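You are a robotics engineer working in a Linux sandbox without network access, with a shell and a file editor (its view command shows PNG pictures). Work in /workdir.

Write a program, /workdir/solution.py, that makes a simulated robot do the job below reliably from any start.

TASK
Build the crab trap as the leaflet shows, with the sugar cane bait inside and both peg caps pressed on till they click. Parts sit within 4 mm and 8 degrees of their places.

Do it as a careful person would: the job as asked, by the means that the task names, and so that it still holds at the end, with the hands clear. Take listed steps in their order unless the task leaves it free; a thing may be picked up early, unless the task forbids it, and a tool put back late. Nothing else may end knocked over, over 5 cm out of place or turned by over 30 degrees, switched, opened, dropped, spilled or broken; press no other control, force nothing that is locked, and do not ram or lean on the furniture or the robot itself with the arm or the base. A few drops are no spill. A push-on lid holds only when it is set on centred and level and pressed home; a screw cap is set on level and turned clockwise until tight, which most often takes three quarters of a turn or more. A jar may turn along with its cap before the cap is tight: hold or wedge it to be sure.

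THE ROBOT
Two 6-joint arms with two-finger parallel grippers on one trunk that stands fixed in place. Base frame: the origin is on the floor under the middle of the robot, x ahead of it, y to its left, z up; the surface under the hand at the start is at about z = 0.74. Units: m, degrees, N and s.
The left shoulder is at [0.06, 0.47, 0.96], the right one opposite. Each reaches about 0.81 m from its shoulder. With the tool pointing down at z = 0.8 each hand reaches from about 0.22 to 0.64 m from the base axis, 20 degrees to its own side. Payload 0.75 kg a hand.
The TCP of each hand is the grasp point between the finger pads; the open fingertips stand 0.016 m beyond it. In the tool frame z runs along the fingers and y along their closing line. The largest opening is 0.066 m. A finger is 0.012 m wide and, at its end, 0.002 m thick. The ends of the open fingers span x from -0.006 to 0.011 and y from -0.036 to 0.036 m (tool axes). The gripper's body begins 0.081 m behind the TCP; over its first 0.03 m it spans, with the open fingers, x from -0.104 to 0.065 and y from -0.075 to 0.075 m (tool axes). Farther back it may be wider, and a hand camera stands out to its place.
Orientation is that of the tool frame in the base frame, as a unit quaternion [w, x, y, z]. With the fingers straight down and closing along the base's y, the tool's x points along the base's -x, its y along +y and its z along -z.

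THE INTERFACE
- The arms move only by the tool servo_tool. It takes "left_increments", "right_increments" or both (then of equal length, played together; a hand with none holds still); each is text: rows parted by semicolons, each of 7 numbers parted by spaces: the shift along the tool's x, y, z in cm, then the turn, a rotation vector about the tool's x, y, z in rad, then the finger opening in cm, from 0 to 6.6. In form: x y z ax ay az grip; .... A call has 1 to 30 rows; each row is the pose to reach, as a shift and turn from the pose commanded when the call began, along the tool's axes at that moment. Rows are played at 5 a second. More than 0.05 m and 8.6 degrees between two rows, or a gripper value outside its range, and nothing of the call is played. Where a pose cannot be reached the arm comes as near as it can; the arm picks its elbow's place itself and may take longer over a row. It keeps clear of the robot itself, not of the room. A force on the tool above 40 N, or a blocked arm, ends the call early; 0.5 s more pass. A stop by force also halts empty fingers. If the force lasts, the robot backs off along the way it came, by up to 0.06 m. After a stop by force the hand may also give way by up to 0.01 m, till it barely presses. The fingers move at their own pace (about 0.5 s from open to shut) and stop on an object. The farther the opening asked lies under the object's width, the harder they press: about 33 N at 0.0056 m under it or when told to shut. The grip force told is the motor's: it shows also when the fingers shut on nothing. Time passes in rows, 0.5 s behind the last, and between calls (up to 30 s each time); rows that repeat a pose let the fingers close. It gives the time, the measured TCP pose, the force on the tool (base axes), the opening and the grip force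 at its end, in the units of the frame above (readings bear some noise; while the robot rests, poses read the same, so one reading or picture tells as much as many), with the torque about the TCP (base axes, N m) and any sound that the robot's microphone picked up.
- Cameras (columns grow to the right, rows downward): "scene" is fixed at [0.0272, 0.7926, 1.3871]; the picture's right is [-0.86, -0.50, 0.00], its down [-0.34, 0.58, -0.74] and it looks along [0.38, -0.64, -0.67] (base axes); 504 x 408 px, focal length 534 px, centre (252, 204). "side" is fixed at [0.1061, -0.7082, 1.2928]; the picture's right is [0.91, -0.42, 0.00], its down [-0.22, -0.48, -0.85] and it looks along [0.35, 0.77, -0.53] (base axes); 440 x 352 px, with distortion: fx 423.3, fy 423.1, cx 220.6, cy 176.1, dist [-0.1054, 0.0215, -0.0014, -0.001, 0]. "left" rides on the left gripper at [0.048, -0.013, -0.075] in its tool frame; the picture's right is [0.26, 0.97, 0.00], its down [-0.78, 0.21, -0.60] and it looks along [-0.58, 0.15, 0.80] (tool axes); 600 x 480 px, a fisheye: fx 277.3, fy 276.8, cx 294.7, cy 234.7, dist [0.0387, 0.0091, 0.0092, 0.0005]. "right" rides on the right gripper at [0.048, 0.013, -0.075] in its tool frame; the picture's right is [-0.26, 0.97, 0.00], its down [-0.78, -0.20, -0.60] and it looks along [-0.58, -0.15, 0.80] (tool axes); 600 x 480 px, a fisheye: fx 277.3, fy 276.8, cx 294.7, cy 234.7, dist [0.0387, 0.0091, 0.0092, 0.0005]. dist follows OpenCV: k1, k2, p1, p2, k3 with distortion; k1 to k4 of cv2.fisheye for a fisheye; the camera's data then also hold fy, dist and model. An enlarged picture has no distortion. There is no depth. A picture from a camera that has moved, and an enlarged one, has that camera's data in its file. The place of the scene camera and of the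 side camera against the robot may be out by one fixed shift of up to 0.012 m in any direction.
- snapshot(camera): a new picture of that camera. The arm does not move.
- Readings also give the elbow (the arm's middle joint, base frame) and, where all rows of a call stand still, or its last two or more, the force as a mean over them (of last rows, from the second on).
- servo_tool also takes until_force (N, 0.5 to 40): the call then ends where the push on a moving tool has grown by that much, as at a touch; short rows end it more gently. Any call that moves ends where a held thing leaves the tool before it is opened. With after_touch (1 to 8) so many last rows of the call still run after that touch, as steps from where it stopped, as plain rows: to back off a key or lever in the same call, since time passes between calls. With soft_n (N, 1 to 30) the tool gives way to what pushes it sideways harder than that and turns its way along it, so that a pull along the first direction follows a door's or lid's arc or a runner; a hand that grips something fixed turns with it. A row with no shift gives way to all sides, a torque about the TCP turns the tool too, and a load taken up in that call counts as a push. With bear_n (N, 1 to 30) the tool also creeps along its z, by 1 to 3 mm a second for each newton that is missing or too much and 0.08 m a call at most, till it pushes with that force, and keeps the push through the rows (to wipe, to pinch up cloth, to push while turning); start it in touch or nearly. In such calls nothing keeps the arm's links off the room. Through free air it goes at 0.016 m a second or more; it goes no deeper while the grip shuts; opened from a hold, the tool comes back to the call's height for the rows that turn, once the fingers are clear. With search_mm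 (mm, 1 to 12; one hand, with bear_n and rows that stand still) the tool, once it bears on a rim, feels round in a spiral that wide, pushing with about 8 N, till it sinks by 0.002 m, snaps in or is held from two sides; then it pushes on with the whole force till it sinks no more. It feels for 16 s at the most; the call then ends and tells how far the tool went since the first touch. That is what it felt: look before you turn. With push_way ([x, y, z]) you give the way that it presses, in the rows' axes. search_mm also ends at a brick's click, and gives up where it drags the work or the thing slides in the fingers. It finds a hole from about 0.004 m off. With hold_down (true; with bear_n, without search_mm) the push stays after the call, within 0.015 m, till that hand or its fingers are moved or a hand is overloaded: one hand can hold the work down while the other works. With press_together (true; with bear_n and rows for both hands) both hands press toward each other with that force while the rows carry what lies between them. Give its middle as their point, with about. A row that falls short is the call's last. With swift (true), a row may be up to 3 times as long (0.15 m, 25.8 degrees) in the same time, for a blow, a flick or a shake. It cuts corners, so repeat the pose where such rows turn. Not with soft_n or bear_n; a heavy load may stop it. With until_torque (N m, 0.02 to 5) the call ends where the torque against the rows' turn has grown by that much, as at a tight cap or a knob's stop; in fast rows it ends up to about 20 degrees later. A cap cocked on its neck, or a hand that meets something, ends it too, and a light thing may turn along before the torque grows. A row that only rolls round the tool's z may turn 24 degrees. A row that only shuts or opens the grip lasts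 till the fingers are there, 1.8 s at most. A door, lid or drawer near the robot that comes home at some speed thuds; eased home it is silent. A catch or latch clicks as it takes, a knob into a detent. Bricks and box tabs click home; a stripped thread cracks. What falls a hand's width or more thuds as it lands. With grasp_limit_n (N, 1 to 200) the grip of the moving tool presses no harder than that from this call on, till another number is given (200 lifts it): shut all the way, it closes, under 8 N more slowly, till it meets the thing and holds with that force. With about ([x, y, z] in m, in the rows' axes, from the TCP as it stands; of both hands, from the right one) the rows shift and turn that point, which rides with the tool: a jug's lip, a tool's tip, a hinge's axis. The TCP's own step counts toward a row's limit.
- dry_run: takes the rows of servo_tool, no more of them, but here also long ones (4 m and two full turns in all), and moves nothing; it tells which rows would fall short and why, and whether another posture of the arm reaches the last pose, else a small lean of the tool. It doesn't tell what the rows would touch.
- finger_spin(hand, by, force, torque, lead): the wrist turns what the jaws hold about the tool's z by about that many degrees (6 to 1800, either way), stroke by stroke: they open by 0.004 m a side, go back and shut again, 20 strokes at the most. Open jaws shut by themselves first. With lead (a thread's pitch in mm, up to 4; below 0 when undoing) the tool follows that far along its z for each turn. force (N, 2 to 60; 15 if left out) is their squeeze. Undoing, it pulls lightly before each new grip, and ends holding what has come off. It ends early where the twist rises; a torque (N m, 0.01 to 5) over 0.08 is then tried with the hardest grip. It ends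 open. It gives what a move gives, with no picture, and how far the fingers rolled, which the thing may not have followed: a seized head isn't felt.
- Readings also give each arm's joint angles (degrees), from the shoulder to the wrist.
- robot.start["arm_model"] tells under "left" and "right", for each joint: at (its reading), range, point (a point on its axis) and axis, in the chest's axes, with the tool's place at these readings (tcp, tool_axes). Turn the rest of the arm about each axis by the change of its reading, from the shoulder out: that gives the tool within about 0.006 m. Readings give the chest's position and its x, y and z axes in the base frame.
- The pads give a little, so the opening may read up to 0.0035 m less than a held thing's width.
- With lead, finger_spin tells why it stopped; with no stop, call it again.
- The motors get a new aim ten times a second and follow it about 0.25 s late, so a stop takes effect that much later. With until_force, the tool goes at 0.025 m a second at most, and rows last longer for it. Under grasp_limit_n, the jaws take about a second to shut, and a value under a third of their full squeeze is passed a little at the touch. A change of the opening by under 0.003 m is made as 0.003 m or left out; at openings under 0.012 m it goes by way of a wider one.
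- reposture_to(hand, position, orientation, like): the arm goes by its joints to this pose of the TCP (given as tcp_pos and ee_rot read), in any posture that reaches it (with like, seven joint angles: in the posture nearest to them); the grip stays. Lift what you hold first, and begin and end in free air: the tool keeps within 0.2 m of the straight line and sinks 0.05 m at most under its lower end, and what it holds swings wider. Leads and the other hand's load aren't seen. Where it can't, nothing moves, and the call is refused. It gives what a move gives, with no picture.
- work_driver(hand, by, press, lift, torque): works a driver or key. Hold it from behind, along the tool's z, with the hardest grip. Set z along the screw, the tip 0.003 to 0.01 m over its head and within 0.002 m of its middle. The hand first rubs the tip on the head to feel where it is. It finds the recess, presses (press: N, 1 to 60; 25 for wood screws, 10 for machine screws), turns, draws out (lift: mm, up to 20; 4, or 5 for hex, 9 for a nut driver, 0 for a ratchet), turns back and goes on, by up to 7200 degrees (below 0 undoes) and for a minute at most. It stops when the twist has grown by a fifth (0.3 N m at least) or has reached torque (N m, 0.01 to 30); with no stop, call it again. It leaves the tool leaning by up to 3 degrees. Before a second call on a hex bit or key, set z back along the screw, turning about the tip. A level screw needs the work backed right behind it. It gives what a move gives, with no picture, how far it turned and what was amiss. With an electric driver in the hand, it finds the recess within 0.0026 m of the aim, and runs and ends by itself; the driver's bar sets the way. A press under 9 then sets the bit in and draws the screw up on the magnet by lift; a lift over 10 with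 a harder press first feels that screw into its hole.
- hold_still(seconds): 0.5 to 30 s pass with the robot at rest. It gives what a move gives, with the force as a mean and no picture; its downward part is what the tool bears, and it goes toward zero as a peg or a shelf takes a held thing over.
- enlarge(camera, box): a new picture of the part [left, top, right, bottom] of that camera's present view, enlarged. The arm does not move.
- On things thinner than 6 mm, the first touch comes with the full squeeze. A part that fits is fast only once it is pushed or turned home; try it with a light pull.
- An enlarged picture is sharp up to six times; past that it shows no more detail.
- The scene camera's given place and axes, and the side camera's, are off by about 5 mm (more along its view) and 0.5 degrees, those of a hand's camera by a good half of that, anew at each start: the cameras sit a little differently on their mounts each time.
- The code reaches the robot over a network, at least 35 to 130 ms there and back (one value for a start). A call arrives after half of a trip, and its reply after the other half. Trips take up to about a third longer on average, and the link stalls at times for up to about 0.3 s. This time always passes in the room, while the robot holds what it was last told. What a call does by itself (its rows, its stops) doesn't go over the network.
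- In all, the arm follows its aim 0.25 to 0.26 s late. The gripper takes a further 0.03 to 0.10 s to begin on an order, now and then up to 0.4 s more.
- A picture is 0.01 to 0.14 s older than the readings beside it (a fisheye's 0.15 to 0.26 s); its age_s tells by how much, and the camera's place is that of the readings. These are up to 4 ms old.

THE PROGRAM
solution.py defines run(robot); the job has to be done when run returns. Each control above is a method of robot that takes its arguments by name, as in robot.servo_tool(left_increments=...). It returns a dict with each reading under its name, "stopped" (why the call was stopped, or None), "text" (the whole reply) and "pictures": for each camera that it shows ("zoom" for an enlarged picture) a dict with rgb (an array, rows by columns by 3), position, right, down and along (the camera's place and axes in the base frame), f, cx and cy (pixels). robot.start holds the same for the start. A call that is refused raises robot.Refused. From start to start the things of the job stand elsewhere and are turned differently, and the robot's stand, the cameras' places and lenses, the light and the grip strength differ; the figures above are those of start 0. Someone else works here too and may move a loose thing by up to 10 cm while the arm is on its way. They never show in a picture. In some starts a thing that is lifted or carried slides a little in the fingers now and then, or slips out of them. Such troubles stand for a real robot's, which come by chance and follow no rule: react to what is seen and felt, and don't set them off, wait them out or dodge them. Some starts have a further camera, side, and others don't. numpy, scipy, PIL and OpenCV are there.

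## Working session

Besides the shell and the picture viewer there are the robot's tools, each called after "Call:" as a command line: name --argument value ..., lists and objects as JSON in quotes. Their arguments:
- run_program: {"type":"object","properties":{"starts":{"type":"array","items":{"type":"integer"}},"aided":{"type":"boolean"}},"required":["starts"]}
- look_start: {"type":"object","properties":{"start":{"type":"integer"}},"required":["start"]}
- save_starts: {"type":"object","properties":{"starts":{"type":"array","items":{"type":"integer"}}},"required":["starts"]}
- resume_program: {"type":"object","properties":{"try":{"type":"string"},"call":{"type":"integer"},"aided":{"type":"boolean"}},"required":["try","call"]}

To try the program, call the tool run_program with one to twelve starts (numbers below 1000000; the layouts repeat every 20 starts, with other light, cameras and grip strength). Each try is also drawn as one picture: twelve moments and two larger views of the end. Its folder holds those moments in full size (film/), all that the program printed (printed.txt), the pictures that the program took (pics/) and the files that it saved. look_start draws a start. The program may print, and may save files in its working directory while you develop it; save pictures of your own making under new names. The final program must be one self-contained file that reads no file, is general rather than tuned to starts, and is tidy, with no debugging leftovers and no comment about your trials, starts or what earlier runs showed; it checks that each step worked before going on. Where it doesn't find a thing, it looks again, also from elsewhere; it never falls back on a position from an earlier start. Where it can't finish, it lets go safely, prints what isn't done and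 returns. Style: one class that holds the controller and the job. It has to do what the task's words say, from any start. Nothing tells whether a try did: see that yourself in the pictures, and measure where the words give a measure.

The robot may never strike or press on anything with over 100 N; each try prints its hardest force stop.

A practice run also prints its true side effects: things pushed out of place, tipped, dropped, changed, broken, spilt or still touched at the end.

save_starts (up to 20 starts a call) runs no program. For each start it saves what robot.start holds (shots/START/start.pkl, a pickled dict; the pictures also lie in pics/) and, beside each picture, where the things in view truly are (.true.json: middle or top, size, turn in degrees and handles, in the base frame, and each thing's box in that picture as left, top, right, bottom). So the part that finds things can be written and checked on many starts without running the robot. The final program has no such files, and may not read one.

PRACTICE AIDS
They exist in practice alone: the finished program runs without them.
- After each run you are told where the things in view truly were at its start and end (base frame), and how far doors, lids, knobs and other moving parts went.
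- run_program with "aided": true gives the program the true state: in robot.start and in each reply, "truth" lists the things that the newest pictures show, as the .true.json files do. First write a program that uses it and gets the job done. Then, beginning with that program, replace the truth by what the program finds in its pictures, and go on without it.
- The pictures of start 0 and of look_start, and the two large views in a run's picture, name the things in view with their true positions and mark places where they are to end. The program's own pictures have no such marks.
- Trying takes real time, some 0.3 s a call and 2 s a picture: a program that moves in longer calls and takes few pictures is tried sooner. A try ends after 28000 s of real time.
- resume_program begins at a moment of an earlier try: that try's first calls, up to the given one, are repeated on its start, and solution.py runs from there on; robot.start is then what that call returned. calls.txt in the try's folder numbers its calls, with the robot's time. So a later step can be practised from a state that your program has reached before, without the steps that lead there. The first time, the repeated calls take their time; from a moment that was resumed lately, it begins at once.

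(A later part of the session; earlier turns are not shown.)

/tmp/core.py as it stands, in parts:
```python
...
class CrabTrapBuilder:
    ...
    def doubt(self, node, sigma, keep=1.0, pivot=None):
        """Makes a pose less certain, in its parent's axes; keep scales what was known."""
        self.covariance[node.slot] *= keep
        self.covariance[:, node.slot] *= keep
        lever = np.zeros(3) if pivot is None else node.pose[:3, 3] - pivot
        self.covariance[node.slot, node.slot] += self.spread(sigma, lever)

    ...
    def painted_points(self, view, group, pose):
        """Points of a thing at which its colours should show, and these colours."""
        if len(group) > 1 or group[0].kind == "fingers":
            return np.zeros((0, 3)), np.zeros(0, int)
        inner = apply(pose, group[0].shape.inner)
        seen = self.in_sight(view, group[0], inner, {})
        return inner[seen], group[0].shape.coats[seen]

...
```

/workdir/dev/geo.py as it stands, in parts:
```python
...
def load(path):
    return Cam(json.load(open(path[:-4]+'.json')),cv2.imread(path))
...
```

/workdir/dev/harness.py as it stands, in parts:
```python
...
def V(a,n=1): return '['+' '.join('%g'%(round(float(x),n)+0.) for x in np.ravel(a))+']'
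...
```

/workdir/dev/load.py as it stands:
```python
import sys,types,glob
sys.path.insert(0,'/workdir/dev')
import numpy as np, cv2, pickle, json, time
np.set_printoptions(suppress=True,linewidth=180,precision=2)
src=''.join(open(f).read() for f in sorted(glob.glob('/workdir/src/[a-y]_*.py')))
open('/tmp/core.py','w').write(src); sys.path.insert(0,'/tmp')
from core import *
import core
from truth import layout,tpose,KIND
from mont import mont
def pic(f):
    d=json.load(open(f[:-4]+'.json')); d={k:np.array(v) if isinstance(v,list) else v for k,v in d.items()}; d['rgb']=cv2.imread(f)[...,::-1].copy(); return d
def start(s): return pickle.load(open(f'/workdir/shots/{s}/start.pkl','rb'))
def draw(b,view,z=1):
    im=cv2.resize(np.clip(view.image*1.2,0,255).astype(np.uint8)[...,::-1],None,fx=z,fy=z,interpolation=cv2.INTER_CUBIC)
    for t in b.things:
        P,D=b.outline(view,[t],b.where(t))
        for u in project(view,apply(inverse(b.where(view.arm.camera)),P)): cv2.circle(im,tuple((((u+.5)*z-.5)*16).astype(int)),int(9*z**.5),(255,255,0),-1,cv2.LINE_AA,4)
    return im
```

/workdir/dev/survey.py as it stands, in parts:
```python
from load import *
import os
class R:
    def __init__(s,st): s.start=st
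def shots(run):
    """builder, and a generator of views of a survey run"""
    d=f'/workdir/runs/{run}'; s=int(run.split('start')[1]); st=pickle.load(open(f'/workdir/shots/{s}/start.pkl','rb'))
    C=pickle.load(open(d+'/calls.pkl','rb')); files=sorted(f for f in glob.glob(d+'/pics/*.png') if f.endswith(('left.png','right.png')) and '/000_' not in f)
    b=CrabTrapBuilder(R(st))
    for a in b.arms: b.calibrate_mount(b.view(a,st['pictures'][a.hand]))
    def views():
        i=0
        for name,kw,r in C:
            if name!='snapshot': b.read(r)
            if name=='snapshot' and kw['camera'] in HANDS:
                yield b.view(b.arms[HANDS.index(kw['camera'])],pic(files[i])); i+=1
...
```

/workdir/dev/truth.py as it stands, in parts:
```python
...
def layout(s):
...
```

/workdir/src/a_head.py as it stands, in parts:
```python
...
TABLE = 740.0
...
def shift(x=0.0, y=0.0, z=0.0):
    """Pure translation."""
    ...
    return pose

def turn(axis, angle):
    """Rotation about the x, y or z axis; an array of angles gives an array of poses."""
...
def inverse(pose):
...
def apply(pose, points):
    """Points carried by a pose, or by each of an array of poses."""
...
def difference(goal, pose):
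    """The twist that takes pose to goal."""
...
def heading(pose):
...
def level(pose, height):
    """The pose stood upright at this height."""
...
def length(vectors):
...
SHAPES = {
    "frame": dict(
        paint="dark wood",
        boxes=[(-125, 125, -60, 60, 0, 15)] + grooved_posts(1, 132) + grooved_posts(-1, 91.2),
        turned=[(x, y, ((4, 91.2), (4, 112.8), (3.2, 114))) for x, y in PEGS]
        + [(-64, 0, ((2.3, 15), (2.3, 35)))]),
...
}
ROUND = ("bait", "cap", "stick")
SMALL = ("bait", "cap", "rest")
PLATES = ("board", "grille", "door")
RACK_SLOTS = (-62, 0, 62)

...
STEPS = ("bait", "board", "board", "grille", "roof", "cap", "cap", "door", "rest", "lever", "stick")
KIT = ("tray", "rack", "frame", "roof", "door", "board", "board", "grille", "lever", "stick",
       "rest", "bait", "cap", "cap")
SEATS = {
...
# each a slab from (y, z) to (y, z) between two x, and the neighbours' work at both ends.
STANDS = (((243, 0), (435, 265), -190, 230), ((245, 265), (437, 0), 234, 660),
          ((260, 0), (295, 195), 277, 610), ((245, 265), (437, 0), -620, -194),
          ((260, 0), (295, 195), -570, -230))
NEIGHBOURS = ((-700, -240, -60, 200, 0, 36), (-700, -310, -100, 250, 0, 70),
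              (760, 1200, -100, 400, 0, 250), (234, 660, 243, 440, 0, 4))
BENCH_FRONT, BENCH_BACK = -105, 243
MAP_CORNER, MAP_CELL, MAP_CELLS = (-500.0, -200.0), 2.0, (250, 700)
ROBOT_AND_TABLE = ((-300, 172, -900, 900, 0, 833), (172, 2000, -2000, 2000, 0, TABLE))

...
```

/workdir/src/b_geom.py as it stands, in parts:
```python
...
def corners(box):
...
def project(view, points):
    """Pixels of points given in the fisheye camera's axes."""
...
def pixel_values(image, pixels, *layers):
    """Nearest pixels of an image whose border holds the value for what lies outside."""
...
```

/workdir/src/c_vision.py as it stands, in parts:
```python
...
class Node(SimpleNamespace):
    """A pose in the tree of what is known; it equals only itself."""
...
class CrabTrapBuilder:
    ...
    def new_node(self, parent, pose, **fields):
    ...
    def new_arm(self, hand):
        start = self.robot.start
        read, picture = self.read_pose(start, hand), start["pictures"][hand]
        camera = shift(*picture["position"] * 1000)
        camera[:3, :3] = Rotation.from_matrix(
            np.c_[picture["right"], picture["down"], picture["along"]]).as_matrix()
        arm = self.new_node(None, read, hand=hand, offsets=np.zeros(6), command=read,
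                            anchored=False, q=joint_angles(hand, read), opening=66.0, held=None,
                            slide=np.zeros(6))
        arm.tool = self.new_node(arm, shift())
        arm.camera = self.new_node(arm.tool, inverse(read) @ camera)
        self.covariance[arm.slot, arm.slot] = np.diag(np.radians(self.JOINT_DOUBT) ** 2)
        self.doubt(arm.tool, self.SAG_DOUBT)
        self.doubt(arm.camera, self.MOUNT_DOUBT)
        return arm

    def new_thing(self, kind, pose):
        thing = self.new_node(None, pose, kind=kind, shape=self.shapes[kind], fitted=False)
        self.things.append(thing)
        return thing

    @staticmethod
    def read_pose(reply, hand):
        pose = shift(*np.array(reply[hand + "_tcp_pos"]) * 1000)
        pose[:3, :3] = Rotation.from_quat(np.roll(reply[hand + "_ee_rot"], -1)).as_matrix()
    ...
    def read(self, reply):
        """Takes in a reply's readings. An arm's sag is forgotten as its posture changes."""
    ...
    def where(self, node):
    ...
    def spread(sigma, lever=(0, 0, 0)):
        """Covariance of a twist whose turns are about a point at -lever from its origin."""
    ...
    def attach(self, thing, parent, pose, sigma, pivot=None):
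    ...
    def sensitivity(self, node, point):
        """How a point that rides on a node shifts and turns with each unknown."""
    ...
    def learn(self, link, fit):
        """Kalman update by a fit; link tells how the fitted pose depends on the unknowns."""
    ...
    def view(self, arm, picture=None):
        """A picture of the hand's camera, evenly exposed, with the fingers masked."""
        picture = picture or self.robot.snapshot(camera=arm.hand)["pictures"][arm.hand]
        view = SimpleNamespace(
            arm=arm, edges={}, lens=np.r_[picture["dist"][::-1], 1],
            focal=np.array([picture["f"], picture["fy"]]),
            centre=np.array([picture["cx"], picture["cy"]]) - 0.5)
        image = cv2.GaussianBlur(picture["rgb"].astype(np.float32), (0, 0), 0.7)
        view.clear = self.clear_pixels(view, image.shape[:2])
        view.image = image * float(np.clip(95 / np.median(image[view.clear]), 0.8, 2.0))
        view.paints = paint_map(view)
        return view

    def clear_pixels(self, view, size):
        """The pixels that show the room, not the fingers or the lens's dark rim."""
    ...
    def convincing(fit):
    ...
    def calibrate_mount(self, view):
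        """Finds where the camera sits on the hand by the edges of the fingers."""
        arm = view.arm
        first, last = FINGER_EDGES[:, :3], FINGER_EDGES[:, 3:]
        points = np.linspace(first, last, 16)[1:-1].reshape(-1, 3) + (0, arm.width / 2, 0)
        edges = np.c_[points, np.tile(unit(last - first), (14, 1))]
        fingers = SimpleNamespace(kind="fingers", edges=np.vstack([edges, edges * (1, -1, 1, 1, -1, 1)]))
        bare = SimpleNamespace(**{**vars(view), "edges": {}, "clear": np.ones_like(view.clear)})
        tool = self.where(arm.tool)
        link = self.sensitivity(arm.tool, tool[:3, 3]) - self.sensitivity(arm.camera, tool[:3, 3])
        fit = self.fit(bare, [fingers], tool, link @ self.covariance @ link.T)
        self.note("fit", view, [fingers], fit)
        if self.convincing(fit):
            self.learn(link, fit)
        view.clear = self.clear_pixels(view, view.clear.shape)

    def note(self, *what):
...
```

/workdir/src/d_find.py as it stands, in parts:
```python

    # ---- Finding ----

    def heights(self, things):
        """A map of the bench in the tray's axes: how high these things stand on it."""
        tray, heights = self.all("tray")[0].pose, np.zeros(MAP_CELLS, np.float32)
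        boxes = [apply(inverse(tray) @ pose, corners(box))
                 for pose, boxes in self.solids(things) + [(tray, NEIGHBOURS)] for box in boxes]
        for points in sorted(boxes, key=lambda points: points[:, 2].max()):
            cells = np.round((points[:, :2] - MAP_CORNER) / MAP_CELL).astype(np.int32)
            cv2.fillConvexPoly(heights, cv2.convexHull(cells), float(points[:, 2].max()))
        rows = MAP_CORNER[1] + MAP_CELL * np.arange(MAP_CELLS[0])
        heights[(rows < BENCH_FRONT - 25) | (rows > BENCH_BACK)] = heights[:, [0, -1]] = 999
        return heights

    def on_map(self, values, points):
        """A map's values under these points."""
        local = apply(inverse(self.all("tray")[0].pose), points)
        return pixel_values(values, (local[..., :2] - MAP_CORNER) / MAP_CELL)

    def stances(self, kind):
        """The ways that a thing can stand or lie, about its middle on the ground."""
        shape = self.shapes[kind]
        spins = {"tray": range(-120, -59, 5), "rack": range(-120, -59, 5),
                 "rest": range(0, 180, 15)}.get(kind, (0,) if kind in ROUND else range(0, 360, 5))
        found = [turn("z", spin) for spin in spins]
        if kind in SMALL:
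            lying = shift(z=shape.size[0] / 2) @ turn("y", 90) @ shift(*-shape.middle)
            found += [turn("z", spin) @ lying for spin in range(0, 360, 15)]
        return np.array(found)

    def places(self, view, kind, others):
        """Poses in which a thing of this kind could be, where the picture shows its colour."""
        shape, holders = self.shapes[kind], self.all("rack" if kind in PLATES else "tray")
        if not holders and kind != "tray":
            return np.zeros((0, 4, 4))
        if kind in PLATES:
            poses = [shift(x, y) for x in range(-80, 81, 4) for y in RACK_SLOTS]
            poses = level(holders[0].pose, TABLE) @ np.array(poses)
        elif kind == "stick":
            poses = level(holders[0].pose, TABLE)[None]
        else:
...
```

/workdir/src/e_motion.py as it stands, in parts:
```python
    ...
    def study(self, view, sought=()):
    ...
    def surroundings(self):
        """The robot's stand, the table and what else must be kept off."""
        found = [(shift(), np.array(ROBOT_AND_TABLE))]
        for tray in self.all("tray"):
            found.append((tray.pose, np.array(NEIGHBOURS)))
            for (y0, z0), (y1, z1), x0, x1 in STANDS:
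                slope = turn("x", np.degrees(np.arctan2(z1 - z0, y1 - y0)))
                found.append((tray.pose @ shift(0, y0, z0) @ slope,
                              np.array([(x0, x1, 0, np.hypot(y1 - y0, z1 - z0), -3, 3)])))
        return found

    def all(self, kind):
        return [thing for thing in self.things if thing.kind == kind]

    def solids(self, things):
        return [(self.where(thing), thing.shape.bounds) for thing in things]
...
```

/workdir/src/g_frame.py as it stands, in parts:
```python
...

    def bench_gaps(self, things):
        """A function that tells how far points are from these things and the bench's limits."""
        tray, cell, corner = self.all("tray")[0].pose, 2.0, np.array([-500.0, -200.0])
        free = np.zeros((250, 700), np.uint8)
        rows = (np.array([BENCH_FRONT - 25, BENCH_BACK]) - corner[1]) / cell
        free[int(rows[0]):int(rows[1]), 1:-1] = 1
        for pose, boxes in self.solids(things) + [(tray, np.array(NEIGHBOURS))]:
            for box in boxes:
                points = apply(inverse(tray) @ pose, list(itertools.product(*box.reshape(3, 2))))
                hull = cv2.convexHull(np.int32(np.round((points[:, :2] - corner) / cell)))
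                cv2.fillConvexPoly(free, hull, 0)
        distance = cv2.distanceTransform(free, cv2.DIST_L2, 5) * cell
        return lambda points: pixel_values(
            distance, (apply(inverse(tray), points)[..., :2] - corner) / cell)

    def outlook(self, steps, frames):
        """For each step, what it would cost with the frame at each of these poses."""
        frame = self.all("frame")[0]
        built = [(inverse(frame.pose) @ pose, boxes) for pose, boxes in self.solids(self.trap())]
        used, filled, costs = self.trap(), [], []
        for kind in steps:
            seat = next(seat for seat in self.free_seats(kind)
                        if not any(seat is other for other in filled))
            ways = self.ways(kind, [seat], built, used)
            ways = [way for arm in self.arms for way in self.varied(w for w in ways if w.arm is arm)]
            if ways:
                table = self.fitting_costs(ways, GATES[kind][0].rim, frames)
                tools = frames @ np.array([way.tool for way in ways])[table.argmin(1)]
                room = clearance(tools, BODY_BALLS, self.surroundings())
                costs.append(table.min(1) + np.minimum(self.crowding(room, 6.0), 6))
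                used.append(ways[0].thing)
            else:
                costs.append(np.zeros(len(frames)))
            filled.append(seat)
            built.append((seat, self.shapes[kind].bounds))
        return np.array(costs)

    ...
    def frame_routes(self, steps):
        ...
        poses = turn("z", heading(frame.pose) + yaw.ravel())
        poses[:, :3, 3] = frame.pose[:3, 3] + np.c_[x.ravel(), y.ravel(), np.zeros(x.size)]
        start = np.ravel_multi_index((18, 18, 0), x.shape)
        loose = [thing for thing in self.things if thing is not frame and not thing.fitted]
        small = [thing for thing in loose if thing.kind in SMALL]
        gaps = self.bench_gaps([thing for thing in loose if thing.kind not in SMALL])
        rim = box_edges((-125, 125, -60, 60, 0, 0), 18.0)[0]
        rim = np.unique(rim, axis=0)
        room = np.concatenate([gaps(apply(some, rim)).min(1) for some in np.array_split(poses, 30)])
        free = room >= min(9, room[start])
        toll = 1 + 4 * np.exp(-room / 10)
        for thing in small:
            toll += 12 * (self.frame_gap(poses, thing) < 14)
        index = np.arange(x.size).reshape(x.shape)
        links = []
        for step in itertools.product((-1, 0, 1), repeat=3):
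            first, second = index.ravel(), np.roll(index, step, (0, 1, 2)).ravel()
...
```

View /workdir/pics/m.png

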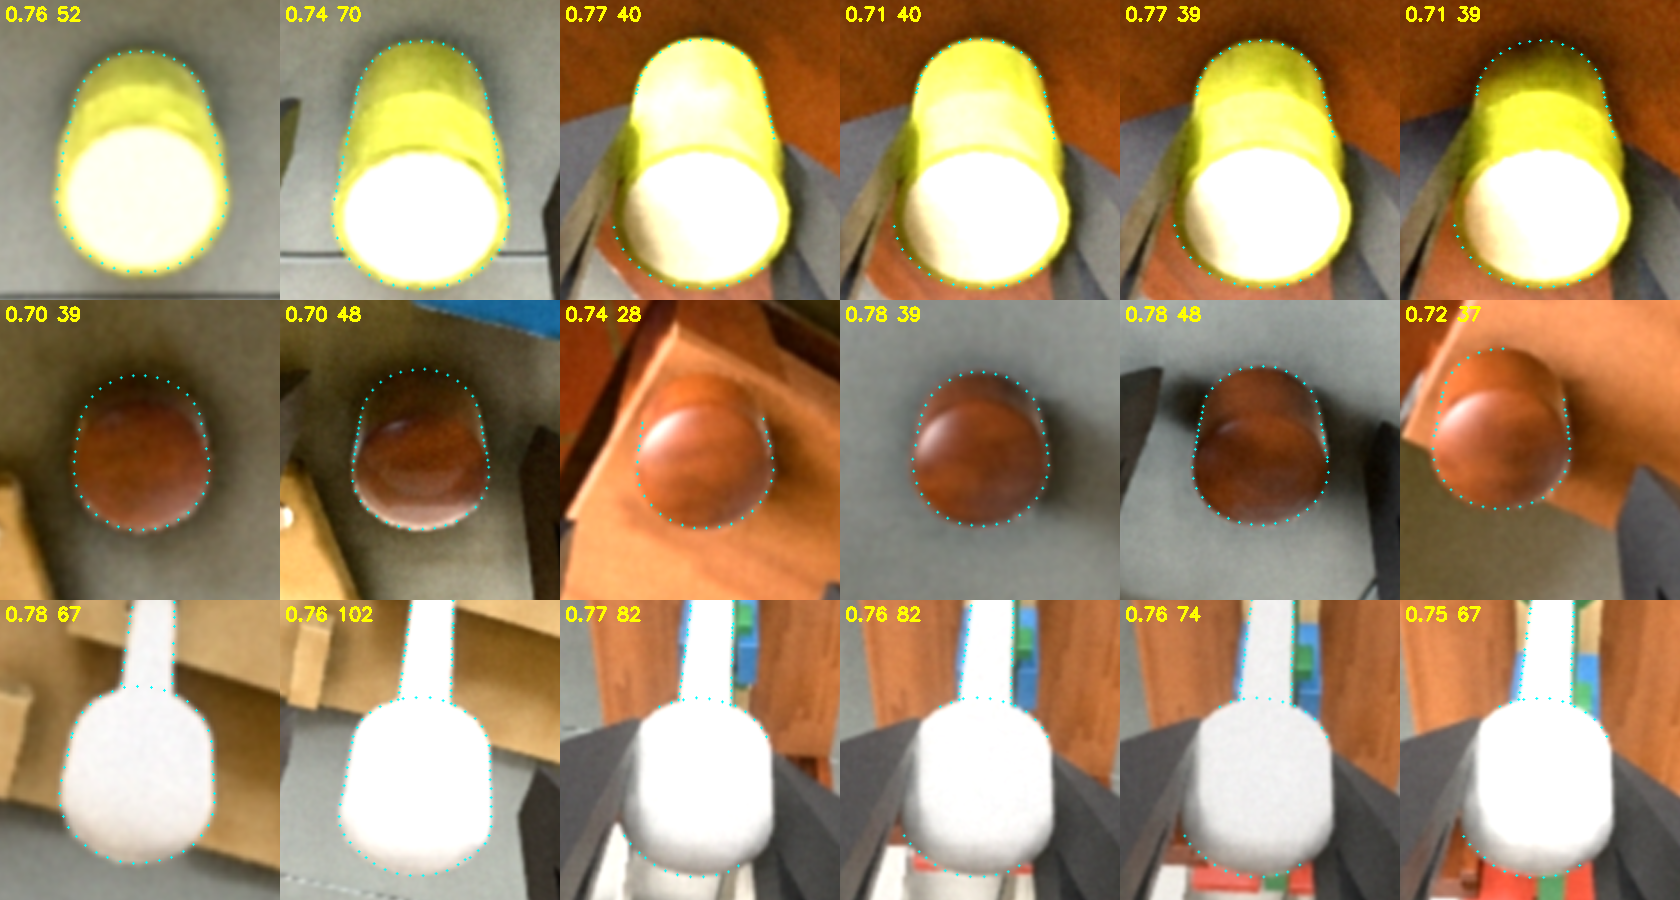

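```bash
cd /workdir && python3 - <<'E'
p='src/a_head.py'; s=open(p).read()
s=s.replace('''ROUND = ("bait"''','''SHAPES["stocked rack"] = dict(
    paint="wood", bevel=1.0,
    boxes=[(-106.5, 106.5, y - 4, y + 4, 8, 83) for y in (-62, 0)] + SHAPES["rack"]["boxes"][:1])
ROUND = ("bait"''')
s=s.replace('''KIT = ("tray", "rack", "frame", "roof", "door", "board", "board", "grille", "lever", "stick",
       "rest", "bait", "cap", "cap")''','''KIT = ("tray", "frame", "roof", "rack", "board", "board", "door", "grille", "lever", "stick",
       "rest", "bait", "cap", "cap")''')
s=s.replace("BENCH_FRONT, BENCH_BACK = -105, 243\n","BENCH = (-250, 640, -130, 243)\n")
s=s.replace("MAP_CORNER, MAP_CELL, MAP_CELLS = (-500.0, -200.0), 2.0, (250, 700)\n","MAP_CELL = 2.0\n")
open(p,'w').write(s)
p='src/c_vision.py'; s=open(p).read()
s=s.replace('''    def new_thing(self, kind, pose):
        thing = self.new_node(None, pose, kind=kind, shape=self.shapes[kind], fitted=False)
        self.things.append(thing)
        return thing
''','''    def new_thing(self, kind, pose):
        thing = self.new_node(None, pose, kind=kind, shape=self.shapes[kind], fitted=False)
        self.things.append(thing)
        return thing

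    def all(self, kind):
        return [thing for thing in self.things if thing.kind == kind]
''')
open(p,'w').write(s)
p='src/e_motion.py'; s=open(p).read()
s=s.replace('''    def all(self, kind):
        return [thing for thing in self.things if thing.kind == kind]

''','')
open(p,'w').write(s)
p='src/g_frame.py'; s=open(p).read()
a=s.index('    def bench_gaps('); b=s.index('    def outlook(')
s=s[:a]+'''    def bench_gaps(self, things):
        """A map of how far each place is from these things and from the bench's limits."""
        free = (self.heights(things) == 0).astype(np.uint8)
        return cv2.distanceTransform(free, cv2.DIST_L2, 5) * MAP_CELL

'''+s[b:]
s=s.replace("gaps(apply(some, rim)).min(1)","self.on_map(gaps, apply(some, rim)).min(1)")
s=s.replace("list(itertools.product(*box.reshape(3, 2)))","corners(box)")
open(p,'w').write(s)

open('src/d_find.py','w').write('''
    # ---- Finding ----

    def heights(self, things):
        """A map of the bench in the tray's axes: how high a part would stand at each place.

        Where there is no standing, off the bench or on another part, it is very high.
        """
        tray, corner = self.all("tray")[0].pose, BENCH[::2]
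        heights = np.zeros((np.diff(BENCH)[::-2] / MAP_CELL).astype(int), np.float32)
        blocks = [(tray, box, 999) for box in NEIGHBOURS] + [(shift(), ROBOT_AND_TABLE[0], 999)]
        blocks += [(self.where(thing), box, box[5] if thing.kind in STANDS else 999)
                   for thing in things for box in thing.shape.bounds]
        for pose, box, height in sorted(blocks, key=lambda block: block[2]):
            cells = (apply(inverse(tray) @ pose, corners(box))[:, :2] - corner) / MAP_CELL
            cv2.fillConvexPoly(heights, cv2.convexHull(np.round(cells).astype(np.int32)), height)
        heights[[0, -1]] = heights[:, [0, -1]] = 999
        return heights

    def on_map(self, values, points):
        """A map's values under these points."""
        local = apply(inverse(self.all("tray")[0].pose), points)
        return pixel_values(values, (local[..., :2] - BENCH[::2]) / MAP_CELL)

    @staticmethod
    def stances(thing):
        """The ways that a thing can stand or lie on a spot."""
        spins = range(0, 360, 5)
        if thing.kind in STANDS:
            spins = range(-120, -59, 5)
        elif thing.kind in SMALL:
            spins = (0,) if thing.kind in ROUND else range(0, 180, 15)
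        found = list(turn("z", spins))
        if thing.kind in SMALL:
            lying = shift(z=thing.shape.size[0] / 2) @ turn("y", 90) @ shift(*-thing.shape.middle)
            found += list(turn("z", range(0, 360, 15)) @ lying)
        return np.array(found)

    def places(self, view, thing):
        """Poses in which a thing could be, where the picture shows its colour."""
        kind, shape = thing.kind, thing.shape
        holders = self.all("rack" if kind in PLATES else "tray")
        if not holders and kind != "tray":
            return np.zeros((0, 4, 4))
        if kind in PLATES or kind == "stick":
            slots = itertools.product(range(-80, 81, 4), RACK_SLOTS) if kind in PLATES else [(0, 0)]
            poses = level(holders[0].pose, TABLE) @ np.array([shift(*slot) for slot in slots])
        else:
            step = 4.0 if min(shape.size[:2]) < 30 else 8.0
            spots = np.mgrid[180:700:step, -600:700:step, TABLE:TABLE + 1].reshape(3, -1).T
            pixels = self.pixels(view, spots + (0, 0, 45 if kind == "rack" else 12))
            colours = pixel_values(view.paints, pixels)[:, np.unique(shape.coats)]
            spots, stances = spots[colours.max(1) > 0.5], self.stances(thing)
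            poses = np.tile(stances, (len(spots), 1, 1))
            poses[:, :3, 3] += np.repeat(spots, len(stances), axis=0)
        return poses

    def grounded(self, thing, poses):
        """Those poses that are clear of other parts, raised onto the stand under them."""
        if thing.kind == "tray":
            return poses
        reach = np.maximum(thing.shape.size / 2 - 7, 0) * (thing.kind != "stick")
        foot = thing.shape.middle + np.linspace((-1, 0, 0), (1, 0, 0), 25) * reach
        heights = self.heights(other for other in self.things
                               if other is not thing and not other.parent)
        under = self.on_map(heights, apply(poses, foot)).max(1)
        poses[:, 2, 3] += under
        return poses[under < (19 if thing.kind == "lever" else 11)]

    def colouring(self, view, shape, poses, count):
        """How well a shape's colours show inside it, and not round it, at each pose."""
        local = (inverse(self.where(view.arm.camera)) @ poses).astype(np.float32)
        inside, outside = (project(view, apply(local, points[:count]))
                           for points in (shape.inner, shape.outer))
        return (pixel_values(view.paints, inside, shape.coats[:count]).mean(1)
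                - 0.5 * pixel_values(view.paints, outside, shape.paint).mean(1))

    def likely_places(self, view, thing):
        """The few poses whose colours match best, no two of them alike."""
        shape, poses = thing.shape, self.grounded(thing, self.places(view, thing))
        for count, keep in ((12, 4000), (70, 600)):
            score = self.colouring(view, shape, poses, count)
            poses = poses[np.argsort(-score)[:min(keep, (score > 0.15).sum())]]
        marks = apply(poses, corners(np.c_[-shape.size, shape.size] / 2) + shape.middle)
        left, found = np.ones(len(poses), bool), []
        while left.any() and len(found) < 8:
            found.append(left.argmax())
            left &= length(marks - marks[found[-1]]).max(1) > 10 + 0.06 * length(shape.size)
        return [*poses[found], *poses[poses[:, 2, 2] > 0.5][:2]]

    def merit(self, view, thing, fit):
        """How good a fit is; from afar, a small part is rather taken to stand than to lie."""
        colour = self.colouring(view, thing.shape, fit.pose[None], 70)[0]
        return fit.edges + 0.3 * colour - (fit.pose[2, 2] < 0.5) * 0.6 / np.sqrt(fit.count)

    def spot(self, view, thing):
        """The best fit of a thing anywhere in the picture, or None."""
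        fits = []

        def weigh(pose):
            link = self.sensitivity(view.arm.camera, pose[:3, 3])
            prior = link @ self.covariance @ link.T + self.spread((3, 3, 0, 0, 0, 4))
            fit = self.fit(view, [thing], pose, prior)
            if fit and fit.shown > 0.55 * len(thing.shape.inner) and self.convincing(fit):
                fit.merit = self.merit(view, thing, fit)
                spin = np.degrees(difference(fit.pose, pose)[5])
                fit.place = shift(*fit.pose[:2, 3]) @ turn("z", spin) @ shift(*-pose[:2, 3]) @ pose
                fits.append(fit)
                fits.sort(key=lambda fit: -fit.merit)

        for pose in self.likely_places(view, thing):
            weigh(pose)
        if fits and thing.kind not in STANDS + PLATES + ("stick",):
            middle = apply(fits[0].place, thing.shape.middle)
            weigh(shift(*middle) @ turn("z", 180) @ shift(*-middle) @ fits[0].place)
        self.note("spot", view, thing, fits)
        return fits[0] if fits and fits[0].merit > 0.76 else None

    def adopt(self, view, thing, found):
        """Forgets where a thing was and takes it to be where it was spotted."""
        self.attach(thing, None, found.place, (50, 50, 0.05, 0.02, 0.02, 15))
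        link = self.link(view, thing)
        fit = self.fit(view, [thing], thing.pose, link @ self.covariance @ link.T, found.pose)
        if fit:
            self.learn(link, fit)

    def review(self, view, thing):
        """Spots a loose thing afresh; tells whether that shows it to be otherwise than thought."""
        link = self.link(view, thing)
        held = self.fit(view, [thing], thing.pose, link @ self.covariance @ link.T)
        found = self.spot(view, thing)
        if not found or not held and length(found.place[:2, 3] - thing.pose[:2, 3]) > 130:
            return False
        if held and self.convincing(held) and found.merit < self.merit(view, thing, held) + 0.02:
            return False
        before = thing.pose
        self.adopt(view, thing, found)
        change = difference(thing.pose, before)
        self.note("review", thing.kind, change, found.merit)
        return length(change[:3]) > 15 or length(change[3:]) > 0.3

    def missing(self):
        """The kinds of the things that are yet to be found."""
        return [kind for i, kind in enumerate(KIT) if KIT[:i].count(kind) >= len(self.all(kind))]

    def discover(self, view):
        """Seeks in a picture all that is missing."""
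        for kind in self.missing():
            shape = self.shapes["stocked rack" if kind == "rack" else kind]
            found = self.spot(view, Node(kind=kind, shape=shape))
            if found:
                thing = self.new_thing(kind, found.place)
                thing.shape = shape
                self.adopt(view, thing, found)
                thing.shape = self.shapes[kind]

''')
p='src/a_head.py'; s=open(p).read()
s=s.replace("STANDS = (((243","LEAFLETS = (((243").replace("          ((260, 0), (295, 195), 277","            ((260, 0), (295, 195), 277").replace("          ((260, 0), (295, 195), -570","            ((260, 0), (295, 195), -570")
s=s.replace('RACK_SLOTS =','STANDS = ("tray", "rack")\nRACK_SLOTS =')
open(p,'w').write(s)
p='src/e_motion.py'; s=open(p).read(); s=s.replace("in STANDS:","in LEAFLETS:"); open(p,'w').write(s)
E
cat > dev/t_find.py <<'E'
from survey import *
ORDER=[4,3,1,0,6,5,2]
def truth_err(k0,P,shape,L,d):
    c=apply(P,shape.middle); best=None
    for k,T,u in L:
        if k!=k0: continue
        tc=np.array(u['centre'])*1000 if u else apply(T,shape.middle); e=c-tc-d
        per={'rest':180}.get(k,180 if k in PLATES else 360)
        yaw=0 if k in ROUND else (heading(P)-heading(T)+per/2)%per-per/2
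        lying=(u is not None and u['tilt']>45); 
        if best is None or length(e)<best[0]: best=(length(e),e,yaw,lying!=(P[2,2]<.7))
    return best
ALL=[]
for s in map(int,sys.argv[1:]):
    b,views,_=shots('018_start%d'%s); L=layout(s); V=[]
    for v in views: V.append((v,dict(b.reply)))
    log=[]; t0=time.time(); out=[]
    def note(tag,*a):
        if tag=='spot':
            for f in a[2]: e=truth_err(a[1].kind,f.place,a[1].shape,L,0); ALL.append((a[1].kind,e[0]<30,abs(e[2])<20 and not e[3],f.merit,f.edges,f.colour,f.count,s,n,f is a[2][0]))
            if a[2]: log.append((a[1].kind,a[2][0].merit))
        if tag=='review' and length(a[1][:3])>8: out.append('REV %s %s'%(a[0],a[1].round(1)))
    b.note=note
    for n,i in enumerate(ORDER):
        v,r=V[i]; b.read(r); known=list(b.things); seen=b.study(v,known); log.clear()
        for t,ok in zip(known,seen):
            if ok is False: out.append('!%s%d'%(t.kind,n))
            if ok is not None and t.kind not in STANDS+PLATES: b.review(v,t)
        b.discover(v)
        for t in b.things:
            if t not in known: out.append('%s%d'%(t.kind[:4],n))
        if not b.missing() and n>=3: break
    print(s,'%.0fs'%(time.time()-t0),n+1,'views;',' '.join(out),'MISSING',b.missing())
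    if b.things:
        t=b.things[0]; d=truth_err(t.kind,t.pose,t.shape,L,0)[1]*(1,1,0); print('    shift',d,[(t.kind,e[1].round(),round(e[2]),bool(e[3])) for t in b.things for e in [truth_err(t.kind,t.pose,t.shape,L,d)] if e[0]>8 or abs(e[2])>6 or e[3]])
pickle.dump(ALL,open('/tmp/all_%s.pkl'%sys.argv[1],'wb'))
E
cat > dev/t_find.sh <<'E'
(python3 dev/t_find.py 40 41 42 43 44 > /tmp/a.txt 2>&1 &  python3 dev/t_find.py 45 46 47 48 49 > /tmp/b.txt 2>&1; wait); cat /tmp/a.txt /tmp/b.txt
python3 - <<'F'
import pickle,numpy as np
A=pickle.load(open('/tmp/all_40.pkl','rb'))+pickle.load(open('/tmp/all_45.pkl','rb'))
for k in sorted({a[0] for a in A}):
    t=[a[3] for a in A if a[0]==k and a[1] and a[2] and a[9]]; w=sorted([(round(a[3],2),a[7],a[8]) for a in A if a[0]==k and a[1] and not a[2] and a[9]])[-3:]; f=sorted([(round(a[3],2),a[7],a[8]) for a in A if a[0]==k and not a[1]])[-3:]
    print(k,len(t),np.percentile(t,(0,20,50)).round(2) if t else '','turned',[tuple(map(float,x)) for x in w],'false',[tuple(map(float,x)) for x in f])
F
E
bash dev/t_find.sh
```

```text
40 16s 4 views; tray0 fram0 roof0 leve0 stic0 rest0 bait0 cap0 cap0 rack1 boar1 boar1 door1 gril1 REV cap [ -8.4   0.2 -10.4  -2.1  -0.2   2.1] MISSING []
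    shift [-0.04 -3.36 -0.  ] []
41 16s 4 views; tray0 fram0 roof0 leve0 stic0 rest0 bait0 cap0 REV bait [-36.1  -0.3  12.   -0.    1.6   0. ] REV cap [-113.2 -276.3    0.    -0.     0.     0. ] cap1 rack2 boar2 boar2 door2 gril2 MISSING []
    shift [ 1.97  2.32 -0.  ] [('cap', array([-160.,  -72.,    0.]), 0, False)]
42 20s 4 views; tray0 fram0 roof0 leve0 stic0 rest0 bait0 cap0 cap0 rack2 boar2 boar2 gril2 door3 MISSING []
    shift [ 4.09  8.05 -0.  ] [('frame', array([ 1., -9.,  0.]), 0, False), ('bait', array([-0., -9., -0.]), 0, False), ('rack', array([ -0., -11.,   0.]), 0, False), ('board', array([  0., -11.,   1.]), 0, False), ('board', array([  0., -11.,   0.]), 0, False), ('grille', array([  1., -11.,   0.]), 0, False), ('door', array([  1., -11.,   0.]), 0, False)]
43 21s 6 views; tray0 fram0 roof0 leve0 stic0 rest0 cap0 rack1 boar1 boar1 door1 gril1 cap1 bait5 MISSING []
    shift [ 2.04 -5.36 -0.  ] [('lever', array([ -2., -25.,  -0.]), 0, False), ('rack', array([-3., -8., -0.]), 0, False)]
44 20s 7 views; tray0 fram0 roof0 leve0 stic0 bait0 rack1 boar1 boar1 door1 gril1 cap1 cap1 MISSING ['rest']
    shift [ 9.03  1.83 -0.  ] []
45 17s 4 views; tray0 fram0 roof0 leve0 stic0 rest0 cap0 cap0 bait1 rack2 boar2 boar2 door2 gril2 MISSING []
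    shift [ 1.28 -2.3  -0.  ] []
46 16s 4 views; tray0 fram0 roof0 leve0 stic0 rest0 bait0 cap0 cap0 rack1 boar1 boar2 door2 gril2 MISSING []
    shift [ 0.24  2.03 -0.  ] []
Traceback (most recent call last):
  File "/workdir/dev/t_find.py", line 29, in <module>
    b.discover(v)
    ~~~~~~~~~~^^^
  File "/tmp/core.py", line 1028, in discover
    found = self.spot(view, Node(kind=kind, shape=shape))
  File "/tmp/core.py", line 989, in spot
    for pose in self.likely_places(view, thing):
                ~~~~~~~~~~~~~~~~~~^^^^^^^^^^^^^
  File "/tmp/core.py", line 958, in likely_places
    shape, poses = thing.shape, self.grounded(thing, self.places(view, thing))
                                ~~~~~~~~~~~~~^^^^^^^^^^^^^^^^^^^^^^^^^^^^^^^^^
  File "/tmp/core.py", line 942, in grounded
    heights = self.heights(other for other in self.things
  File "/tmp/core.py", line 887, in heights
    tray, corner = self.all("tray")[0].pose, BENCH[::2]
                   ~~~~~~~~~~~~~~~~^^^
IndexError: list index out of rangeTraceback (most recent call last):
  File "<stdin>", line 2, in <module>
FileNotFoundError: [Errno 2] No such file or directory: '/tmp/all_45.pkl'
```

```bash
cd /workdir && cat > dev/t_wb.py <<'E'
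from survey import *
for s in range(40,50):
    b,views,_=shots('018_start%d'%s); out=[]
    for k,T,t in layout(s):
        if not(t and t['tilt']>45): b.doubt(b.new_thing(k,T),(1,1,.05,.02,.02,.7))
    for i,v in enumerate(views):
        if i not in (3,4,6): continue
        b.study(v); im=v.image; R,C=np.indices(im.shape[:2]); m=~v.clear&(np.hypot(C-295,R-235)<280)&(R<430)&(R>5); px=im[m]; px=px[px.sum(1)<np.percentile(px.sum(1),60)]; f=np.median(px/px[:,1:2],0)
        px=im[v.clear]; sat=1-px.min(1)/px.max(1); g=px[(sat<.25)&(px.max(1)<.93*im.max())&(px.max(1)>30)]; g=np.median(g/g[:,1:2],0)
        t=b.all('tray')[0]; P=b.painted_points(v,[t],t.pose)[0]; c=pixel_values(im,b.pixels(v,P)); c=np.median(c/c[:,1:2],0)
        out.append('f %.2f %.2f g %.2f %.2f tray %.2f %.2f'%(f[0],f[2],g[0],g[2],c[0],c[2]))
    print(s,' | '.join(out))
E
python3 dev/t_wb.py
```

```text
40 f 0.96 1.08 g 0.97 1.01 tray 1.17 0.70 | f 0.95 1.08 g 0.97 1.01 tray 1.16 0.72 | f 0.97 1.08 g 0.96 1.02 tray 1.15 0.71
41 f 0.98 0.91 g 0.99 0.93 tray 1.17 0.68 | f 0.97 0.91 g 0.97 0.95 tray 1.16 0.69 | f 0.98 0.91 g 0.96 0.95 tray 1.17 0.68
42 f 1.00 0.97 g 0.96 0.97 tray 1.13 0.74 | f 1.00 0.97 g 0.95 0.98 tray 1.14 0.73 | f 1.01 0.97 g 0.95 0.99 tray 1.14 0.73
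43 f 0.99 0.93 g 0.99 0.96 tray 1.33 0.42 | f 0.97 0.93 g 0.99 0.97 tray 1.28 0.52 | f 0.97 0.92 g 0.98 0.98 tray 1.31 0.48
44 f 1.03 0.91 g 1.01 0.90 tray 1.29 0.54 | f 1.04 0.89 g 1.01 0.93 tray 1.28 0.56 | f 1.03 0.91 g 1.00 0.96 tray 1.26 0.49
45 f 1.00 0.85 g 0.98 0.88 tray 1.15 0.65 | f 1.01 0.83 g 0.97 0.90 tray 1.13 0.66 | f 1.02 0.81 g 0.96 0.91 tray 1.16 0.64
46 f 1.08 0.91 g 1.03 0.90 tray 1.22 0.66 | f 1.06 0.92 g 1.02 0.92 tray 1.21 0.67 | f 1.07 0.90 g 1.01 0.93 tray 1.22 0.67
47 f 1.20 0.86 g 1.08 0.89 tray 1.33 0.58 | f 1.21 0.84 g 1.07 0.91 tray 1.32 0.57 | f 1.23 0.83 g 1.06 0.92 tray 1.29 0.56
48 f 1.13 0.78 g 1.00 0.91 tray 1.20 0.66 | f 1.09 0.81 g 0.98 0.93 tray 1.21 0.66 | f 1.09 0.83 g 0.98 0.95 tray 1.21 0.66
49 f 1.05 0.82 g 0.99 0.91 tray 1.21 0.58 | f 1.04 0.83 g 0.99 0.92 tray 1.20 0.58 | f 1.06 0.81 g 0.98 0.93 tray 1.20 0.58
```

```bash
cd /workdir && python3 - <<'E'
p='src/c_vision.py'; s=open(p).read()
s=s.replace('''picture["rgb"].astype(np.float32), (0, 0), 0.7)
''','''picture["rgb"].astype(np.float32), (0, 0), 0.7) / arm.cast
''')
s=s.replace("                            slide=np.zeros(6))","                            slide=np.zeros(6), cast=np.ones(3, np.float32))")
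s=s.replace('''        """Finds where the camera sits on the hand by the edges of the fingers."""''','''        """Finds the camera's place on the hand and its colour cast by the grey fingers."""''')
s=s.replace('''        view.clear = self.clear_pixels(view, view.clear.shape)
''','''        grey = view.image[5:400, 90:-90][~self.clear_pixels(view, view.clear.shape)[5:400, 90:-90]]
        grey = grey[grey.sum(1) < np.percentile(grey.sum(1), 60)] + 1
        arm.cast = np.clip(np.median(grey / grey[:, 1:2], axis=0), 0.7, 1.4) ** 0.6
''')
open(p,'w').write(s)
p='src/d_find.py'; s=open(p).read()
s=s.replace('''        if not holders and kind != "tray":
            return np.zeros((0, 4, 4))
        if kind in PLATES''','''        if kind in PLATES''')
s=s.replace('''        under = self.on_map(heights, apply(poses, foot)).max(1)
''','''        heights[:int(OVERHANG / MAP_CELL) + 3] = 999
        under = self.on_map(heights, apply(poses, foot)).max(1)
''')
s=s.replace('''    def likely_places(self, view, thing):
        """The few poses whose colours match best, no two of them alike."""
        shape, poses = thing.shape, self.grounded(thing, self.places(view, thing))
''','''    def likely_places(self, view, thing, within):
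        """The few poses whose colours match best, no two of them alike."""
        shape, poses = thing.shape, self.places(view, thing)
        if within:
            away = apply(poses, shape.middle) - apply(self.where(thing), shape.middle)
            poses = poses[length(away[:, :2]) < within]
        poses = self.grounded(thing, poses)
''')
s=s.replace('''    def spot(self, view, thing):
        """The best fit of a thing anywhere in the picture, or None."""''','''    def spot(self, view, thing, within=None):
        """The best fit of a thing in the picture, anywhere or near its last place, or None."""''')
s=s.replace("self.likely_places(view, thing):","self.likely_places(view, thing, within):")
a=s.index("        link = self.link(view, thing)\n        held ="); b=s.index("        before = thing.pose")
s=s[:a]+'''        link = self.link(view, thing)
        kept = self.fit(view, [thing], thing.pose, link @ self.covariance @ link.T)
        if kept is None:
            return False
        found = self.spot(view, thing, 35 if self.convincing(kept) else 130)
        if not found or self.convincing(kept) and found.merit < self.merit(view, thing, kept) + 0.02:
            return False
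'''+s[b:]
s=s.replace('''        for kind in self.missing():
            shape =''','''        for kind in self.missing():
            if kind != "tray" and not self.all("rack" if kind in PLATES else "tray"):
                continue
            shape =''')
open(p,'w').write(s)
p='src/a_head.py'; s=open(p).read()
s=s.replace("BENCH = (-250, 640, -130, 243)\n","OVERHANG = 25\nBENCH = (-250, 640, -105 - OVERHANG, 243)\n"); open(p,'w').write(s)
E
bash dev/t_find.sh
```

```text
40 13s 4 views; tray0 fram0 roof0 leve0 stic0 rest0 bait0 cap0 cap0 rack1 boar1 boar1 door1 gril1 MISSING []
    shift [-0.2 -3.4 -0. ] []
41 11s 4 views; tray0 fram0 roof0 leve0 stic0 rest0 bait0 cap0 REV bait [-36.   -0.3  12.   -0.    1.6   0. ] cap1 rack2 boar2 boar2 door2 gril2 MISSING []
    shift [ 1.97  2.4  -0.  ] []
42 13s 4 views; tray0 fram0 roof0 leve0 stic0 rest0 bait0 cap0 cap0 rack1 boar1 boar2 gril2 door3 MISSING []
    shift [ 2.77  7.72 -0.  ] [('frame', array([ 1., -9.,  0.]), 0, False), ('bait', array([-0., -9., -0.]), 0, False), ('rack', array([  0., -12.,  -0.]), 0, False), ('board', array([  1., -12.,   1.]), 0, False), ('board', array([  1., -11.,   0.]), 0, False), ('grille', array([  1., -11.,   0.]), 0, False), ('door', array([  2., -12.,   0.]), 0, False)]
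43 17s 7 views; tray0 fram0 roof0 leve0 stic0 rest0 cap0 rack1 boar1 boar1 door1 gril1 cap1 MISSING ['bait']
    shift [ 2.42 -4.21 -0.  ] [('lever', array([ -2., -26.,  -0.]), 0, False)]
44 15s 7 views; tray0 fram0 roof0 leve0 stic0 bait0 rack1 boar1 boar1 door1 gril1 cap1 cap1 MISSING ['rest']
    shift [ 8.97  1.81 -0.  ] []
45 12s 4 views; tray0 fram0 roof0 leve0 stic0 rest0 cap0 cap0 bait1 rack2 boar2 boar2 door2 gril2 MISSING []
    shift [ 1.01 -2.42 -0.  ] []
46 12s 4 views; tray0 fram0 roof0 leve0 stic0 rest0 bait0 cap0 cap0 rack1 boar1 boar2 door2 gril2 MISSING []
    shift [ 0.03  2.03 -0.  ] []
47 16s 7 views; tray0 fram0 roof0 leve0 stic0 rest1 cap1 cap1 rack2 boar2 boar2 gril2 door3 MISSING ['bait']
    shift [ 0.66  1.25 -0.  ] [('rack', array([  1., -10.,   0.]), -3, False)]
48 18s 6 views; tray0 fram0 roof0 rack0 boar0 leve0 stic0 rest0 cap0 boar1 door2 gril2 bait3 cap5 MISSING []
    shift [ 9.45 -1.2  -0.  ] [('board', array([ -1., -12.,   1.]), 0, False)]
49 13s 7 views; tray4 leve4 stic4 rest4 cap4 cap4 REV cap [-103.7   -8.3    0.     0.    -0.     3.1] roof5 MISSING ['frame', 'rack', 'board', 'board', 'door', 'grille', 'bait']
    shift [12.68  3.1  -0.  ] [('cap', array([160.,   1.,   0.]), 0, False)]
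bait 17 [0.71 0.94 0.96] turned [(0.7, 43.0, 5.0), (0.84, 41.0, 0.0)] false [(0.63, 45.0, 1.0), (0.66, 48.0, 1.0), (0.67, 48.0, 1.0)]
board 17 [0.92 0.93 0.96] turned [] false [(0.78, 43.0, 1.0), (0.78, 43.0, 1.0), (0.88, 48.0, 0.0)]
cap 41 [0.85 1.02 1.05] turned [] false [(0.8, 49.0, 4.0), (0.83, 41.0, 1.0), (0.86, 49.0, 5.0)]
door 9 [0.95 0.97 0.99] turned [] false []
frame 36 [0.69 0.83 0.87] turned [(0.77, 43.0, 3.0), (0.79, 45.0, 2.0), (0.83, 40.0, 0.0)] false [(0.88, 48.0, 0.0), (0.88, 48.0, 0.0), (0.88, 48.0, 0.0)]
grille 9 [0.88 0.89 0.9 ] turned [] false [(0.76, 43.0, 1.0), (0.77, 46.0, 2.0), (0.79, 43.0, 1.0)]
lever 26 [0.83 0.95 1.04] turned [] false [(0.89, 48.0, 1.0), (0.9, 48.0, 1.0), (0.9, 48.0, 1.0)]
rack 9 [0.76 0.79 0.8 ] turned [] false [(0.69, 48.0, 0.0), (0.77, 48.0, 0.0), (0.78, 48.0, 0.0)]
rest 16 [0.9  0.95 0.99] turned [(0.92, 40.0, 1.0)] false [(0.74, 41.0, 1.0), (0.75, 41.0, 1.0), (0.75, 46.0, 1.0)]
roof 32 [0.84 0.91 0.94] turned [(0.7, 47.0, 4.0)] false [(0.74, 43.0, 4.0), (0.74, 47.0, 1.0), (0.77, 42.0, 0.0)]
stick 26 [0.87 0.94 0.98] turned [] false []
tray 11 [0.74 0.81 0.84] turned [] false [(0.69, 49.0, 2.0), (0.71, 43.0, 0.0)]
```

```bash
cd /workdir && python3 - <<'E'
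p='src/a_head.py'; s=open(p).read()
s=s.replace('''    paint="wood", bevel=1.0,
    boxes=[(-106.5, 106.5, y - 4, y + 4, 8, 83) for y in (-62, 0)] + SHAPES["rack"]["boxes"][:1])''','''    paint="pale wood", trim="wood", bevel=1.0,
    boxes=SHAPES["rack"]["boxes"][:1] + [(-106.5, 106.5, y - 4, y + 4, 8, 83) for y in (-62, 0)])''')
open(p,'w').write(s)
p='src/d_find.py'; s=open(p).read()
s=s.replace("return fits[0] if fits and fits[0].merit > 0.76 else None","return fits[0] if fits and fits[0].merit > 0.7 + 0.85 / np.sqrt(fits[0].count) else None")
s=s.replace('''        poses = self.grounded(thing, poses)
''','''        near = length(poses[:, :3, 3] - self.where(view.arm.camera)[:3, 3]) < 560
        poses = self.grounded(thing, poses[near])
''')
open(p,'w').write(s)
E
cat > /tmp/t.py <<'E'
import sys; sys.path.insert(0,'/workdir/dev')
from survey import *
ims=[]
for s,i in ((47,3),(43,6),(48,3),(49,4)):
    b,views,_=shots('018_start%d'%s)
    for j,v in enumerate(views):
        if j==i:
            im=np.clip(v.image*1.2,0,255).astype(np.uint8)[:240,:,::-1]; p=(v.paints[:240,:,[4,2,0]]*255).astype(np.uint8); ims.append(np.hstack([im,p]))
cv2.imwrite('/workdir/pics/m.png',np.vstack(ims))
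E
python3 /tmp/t.py
```

```text
(no output)
```

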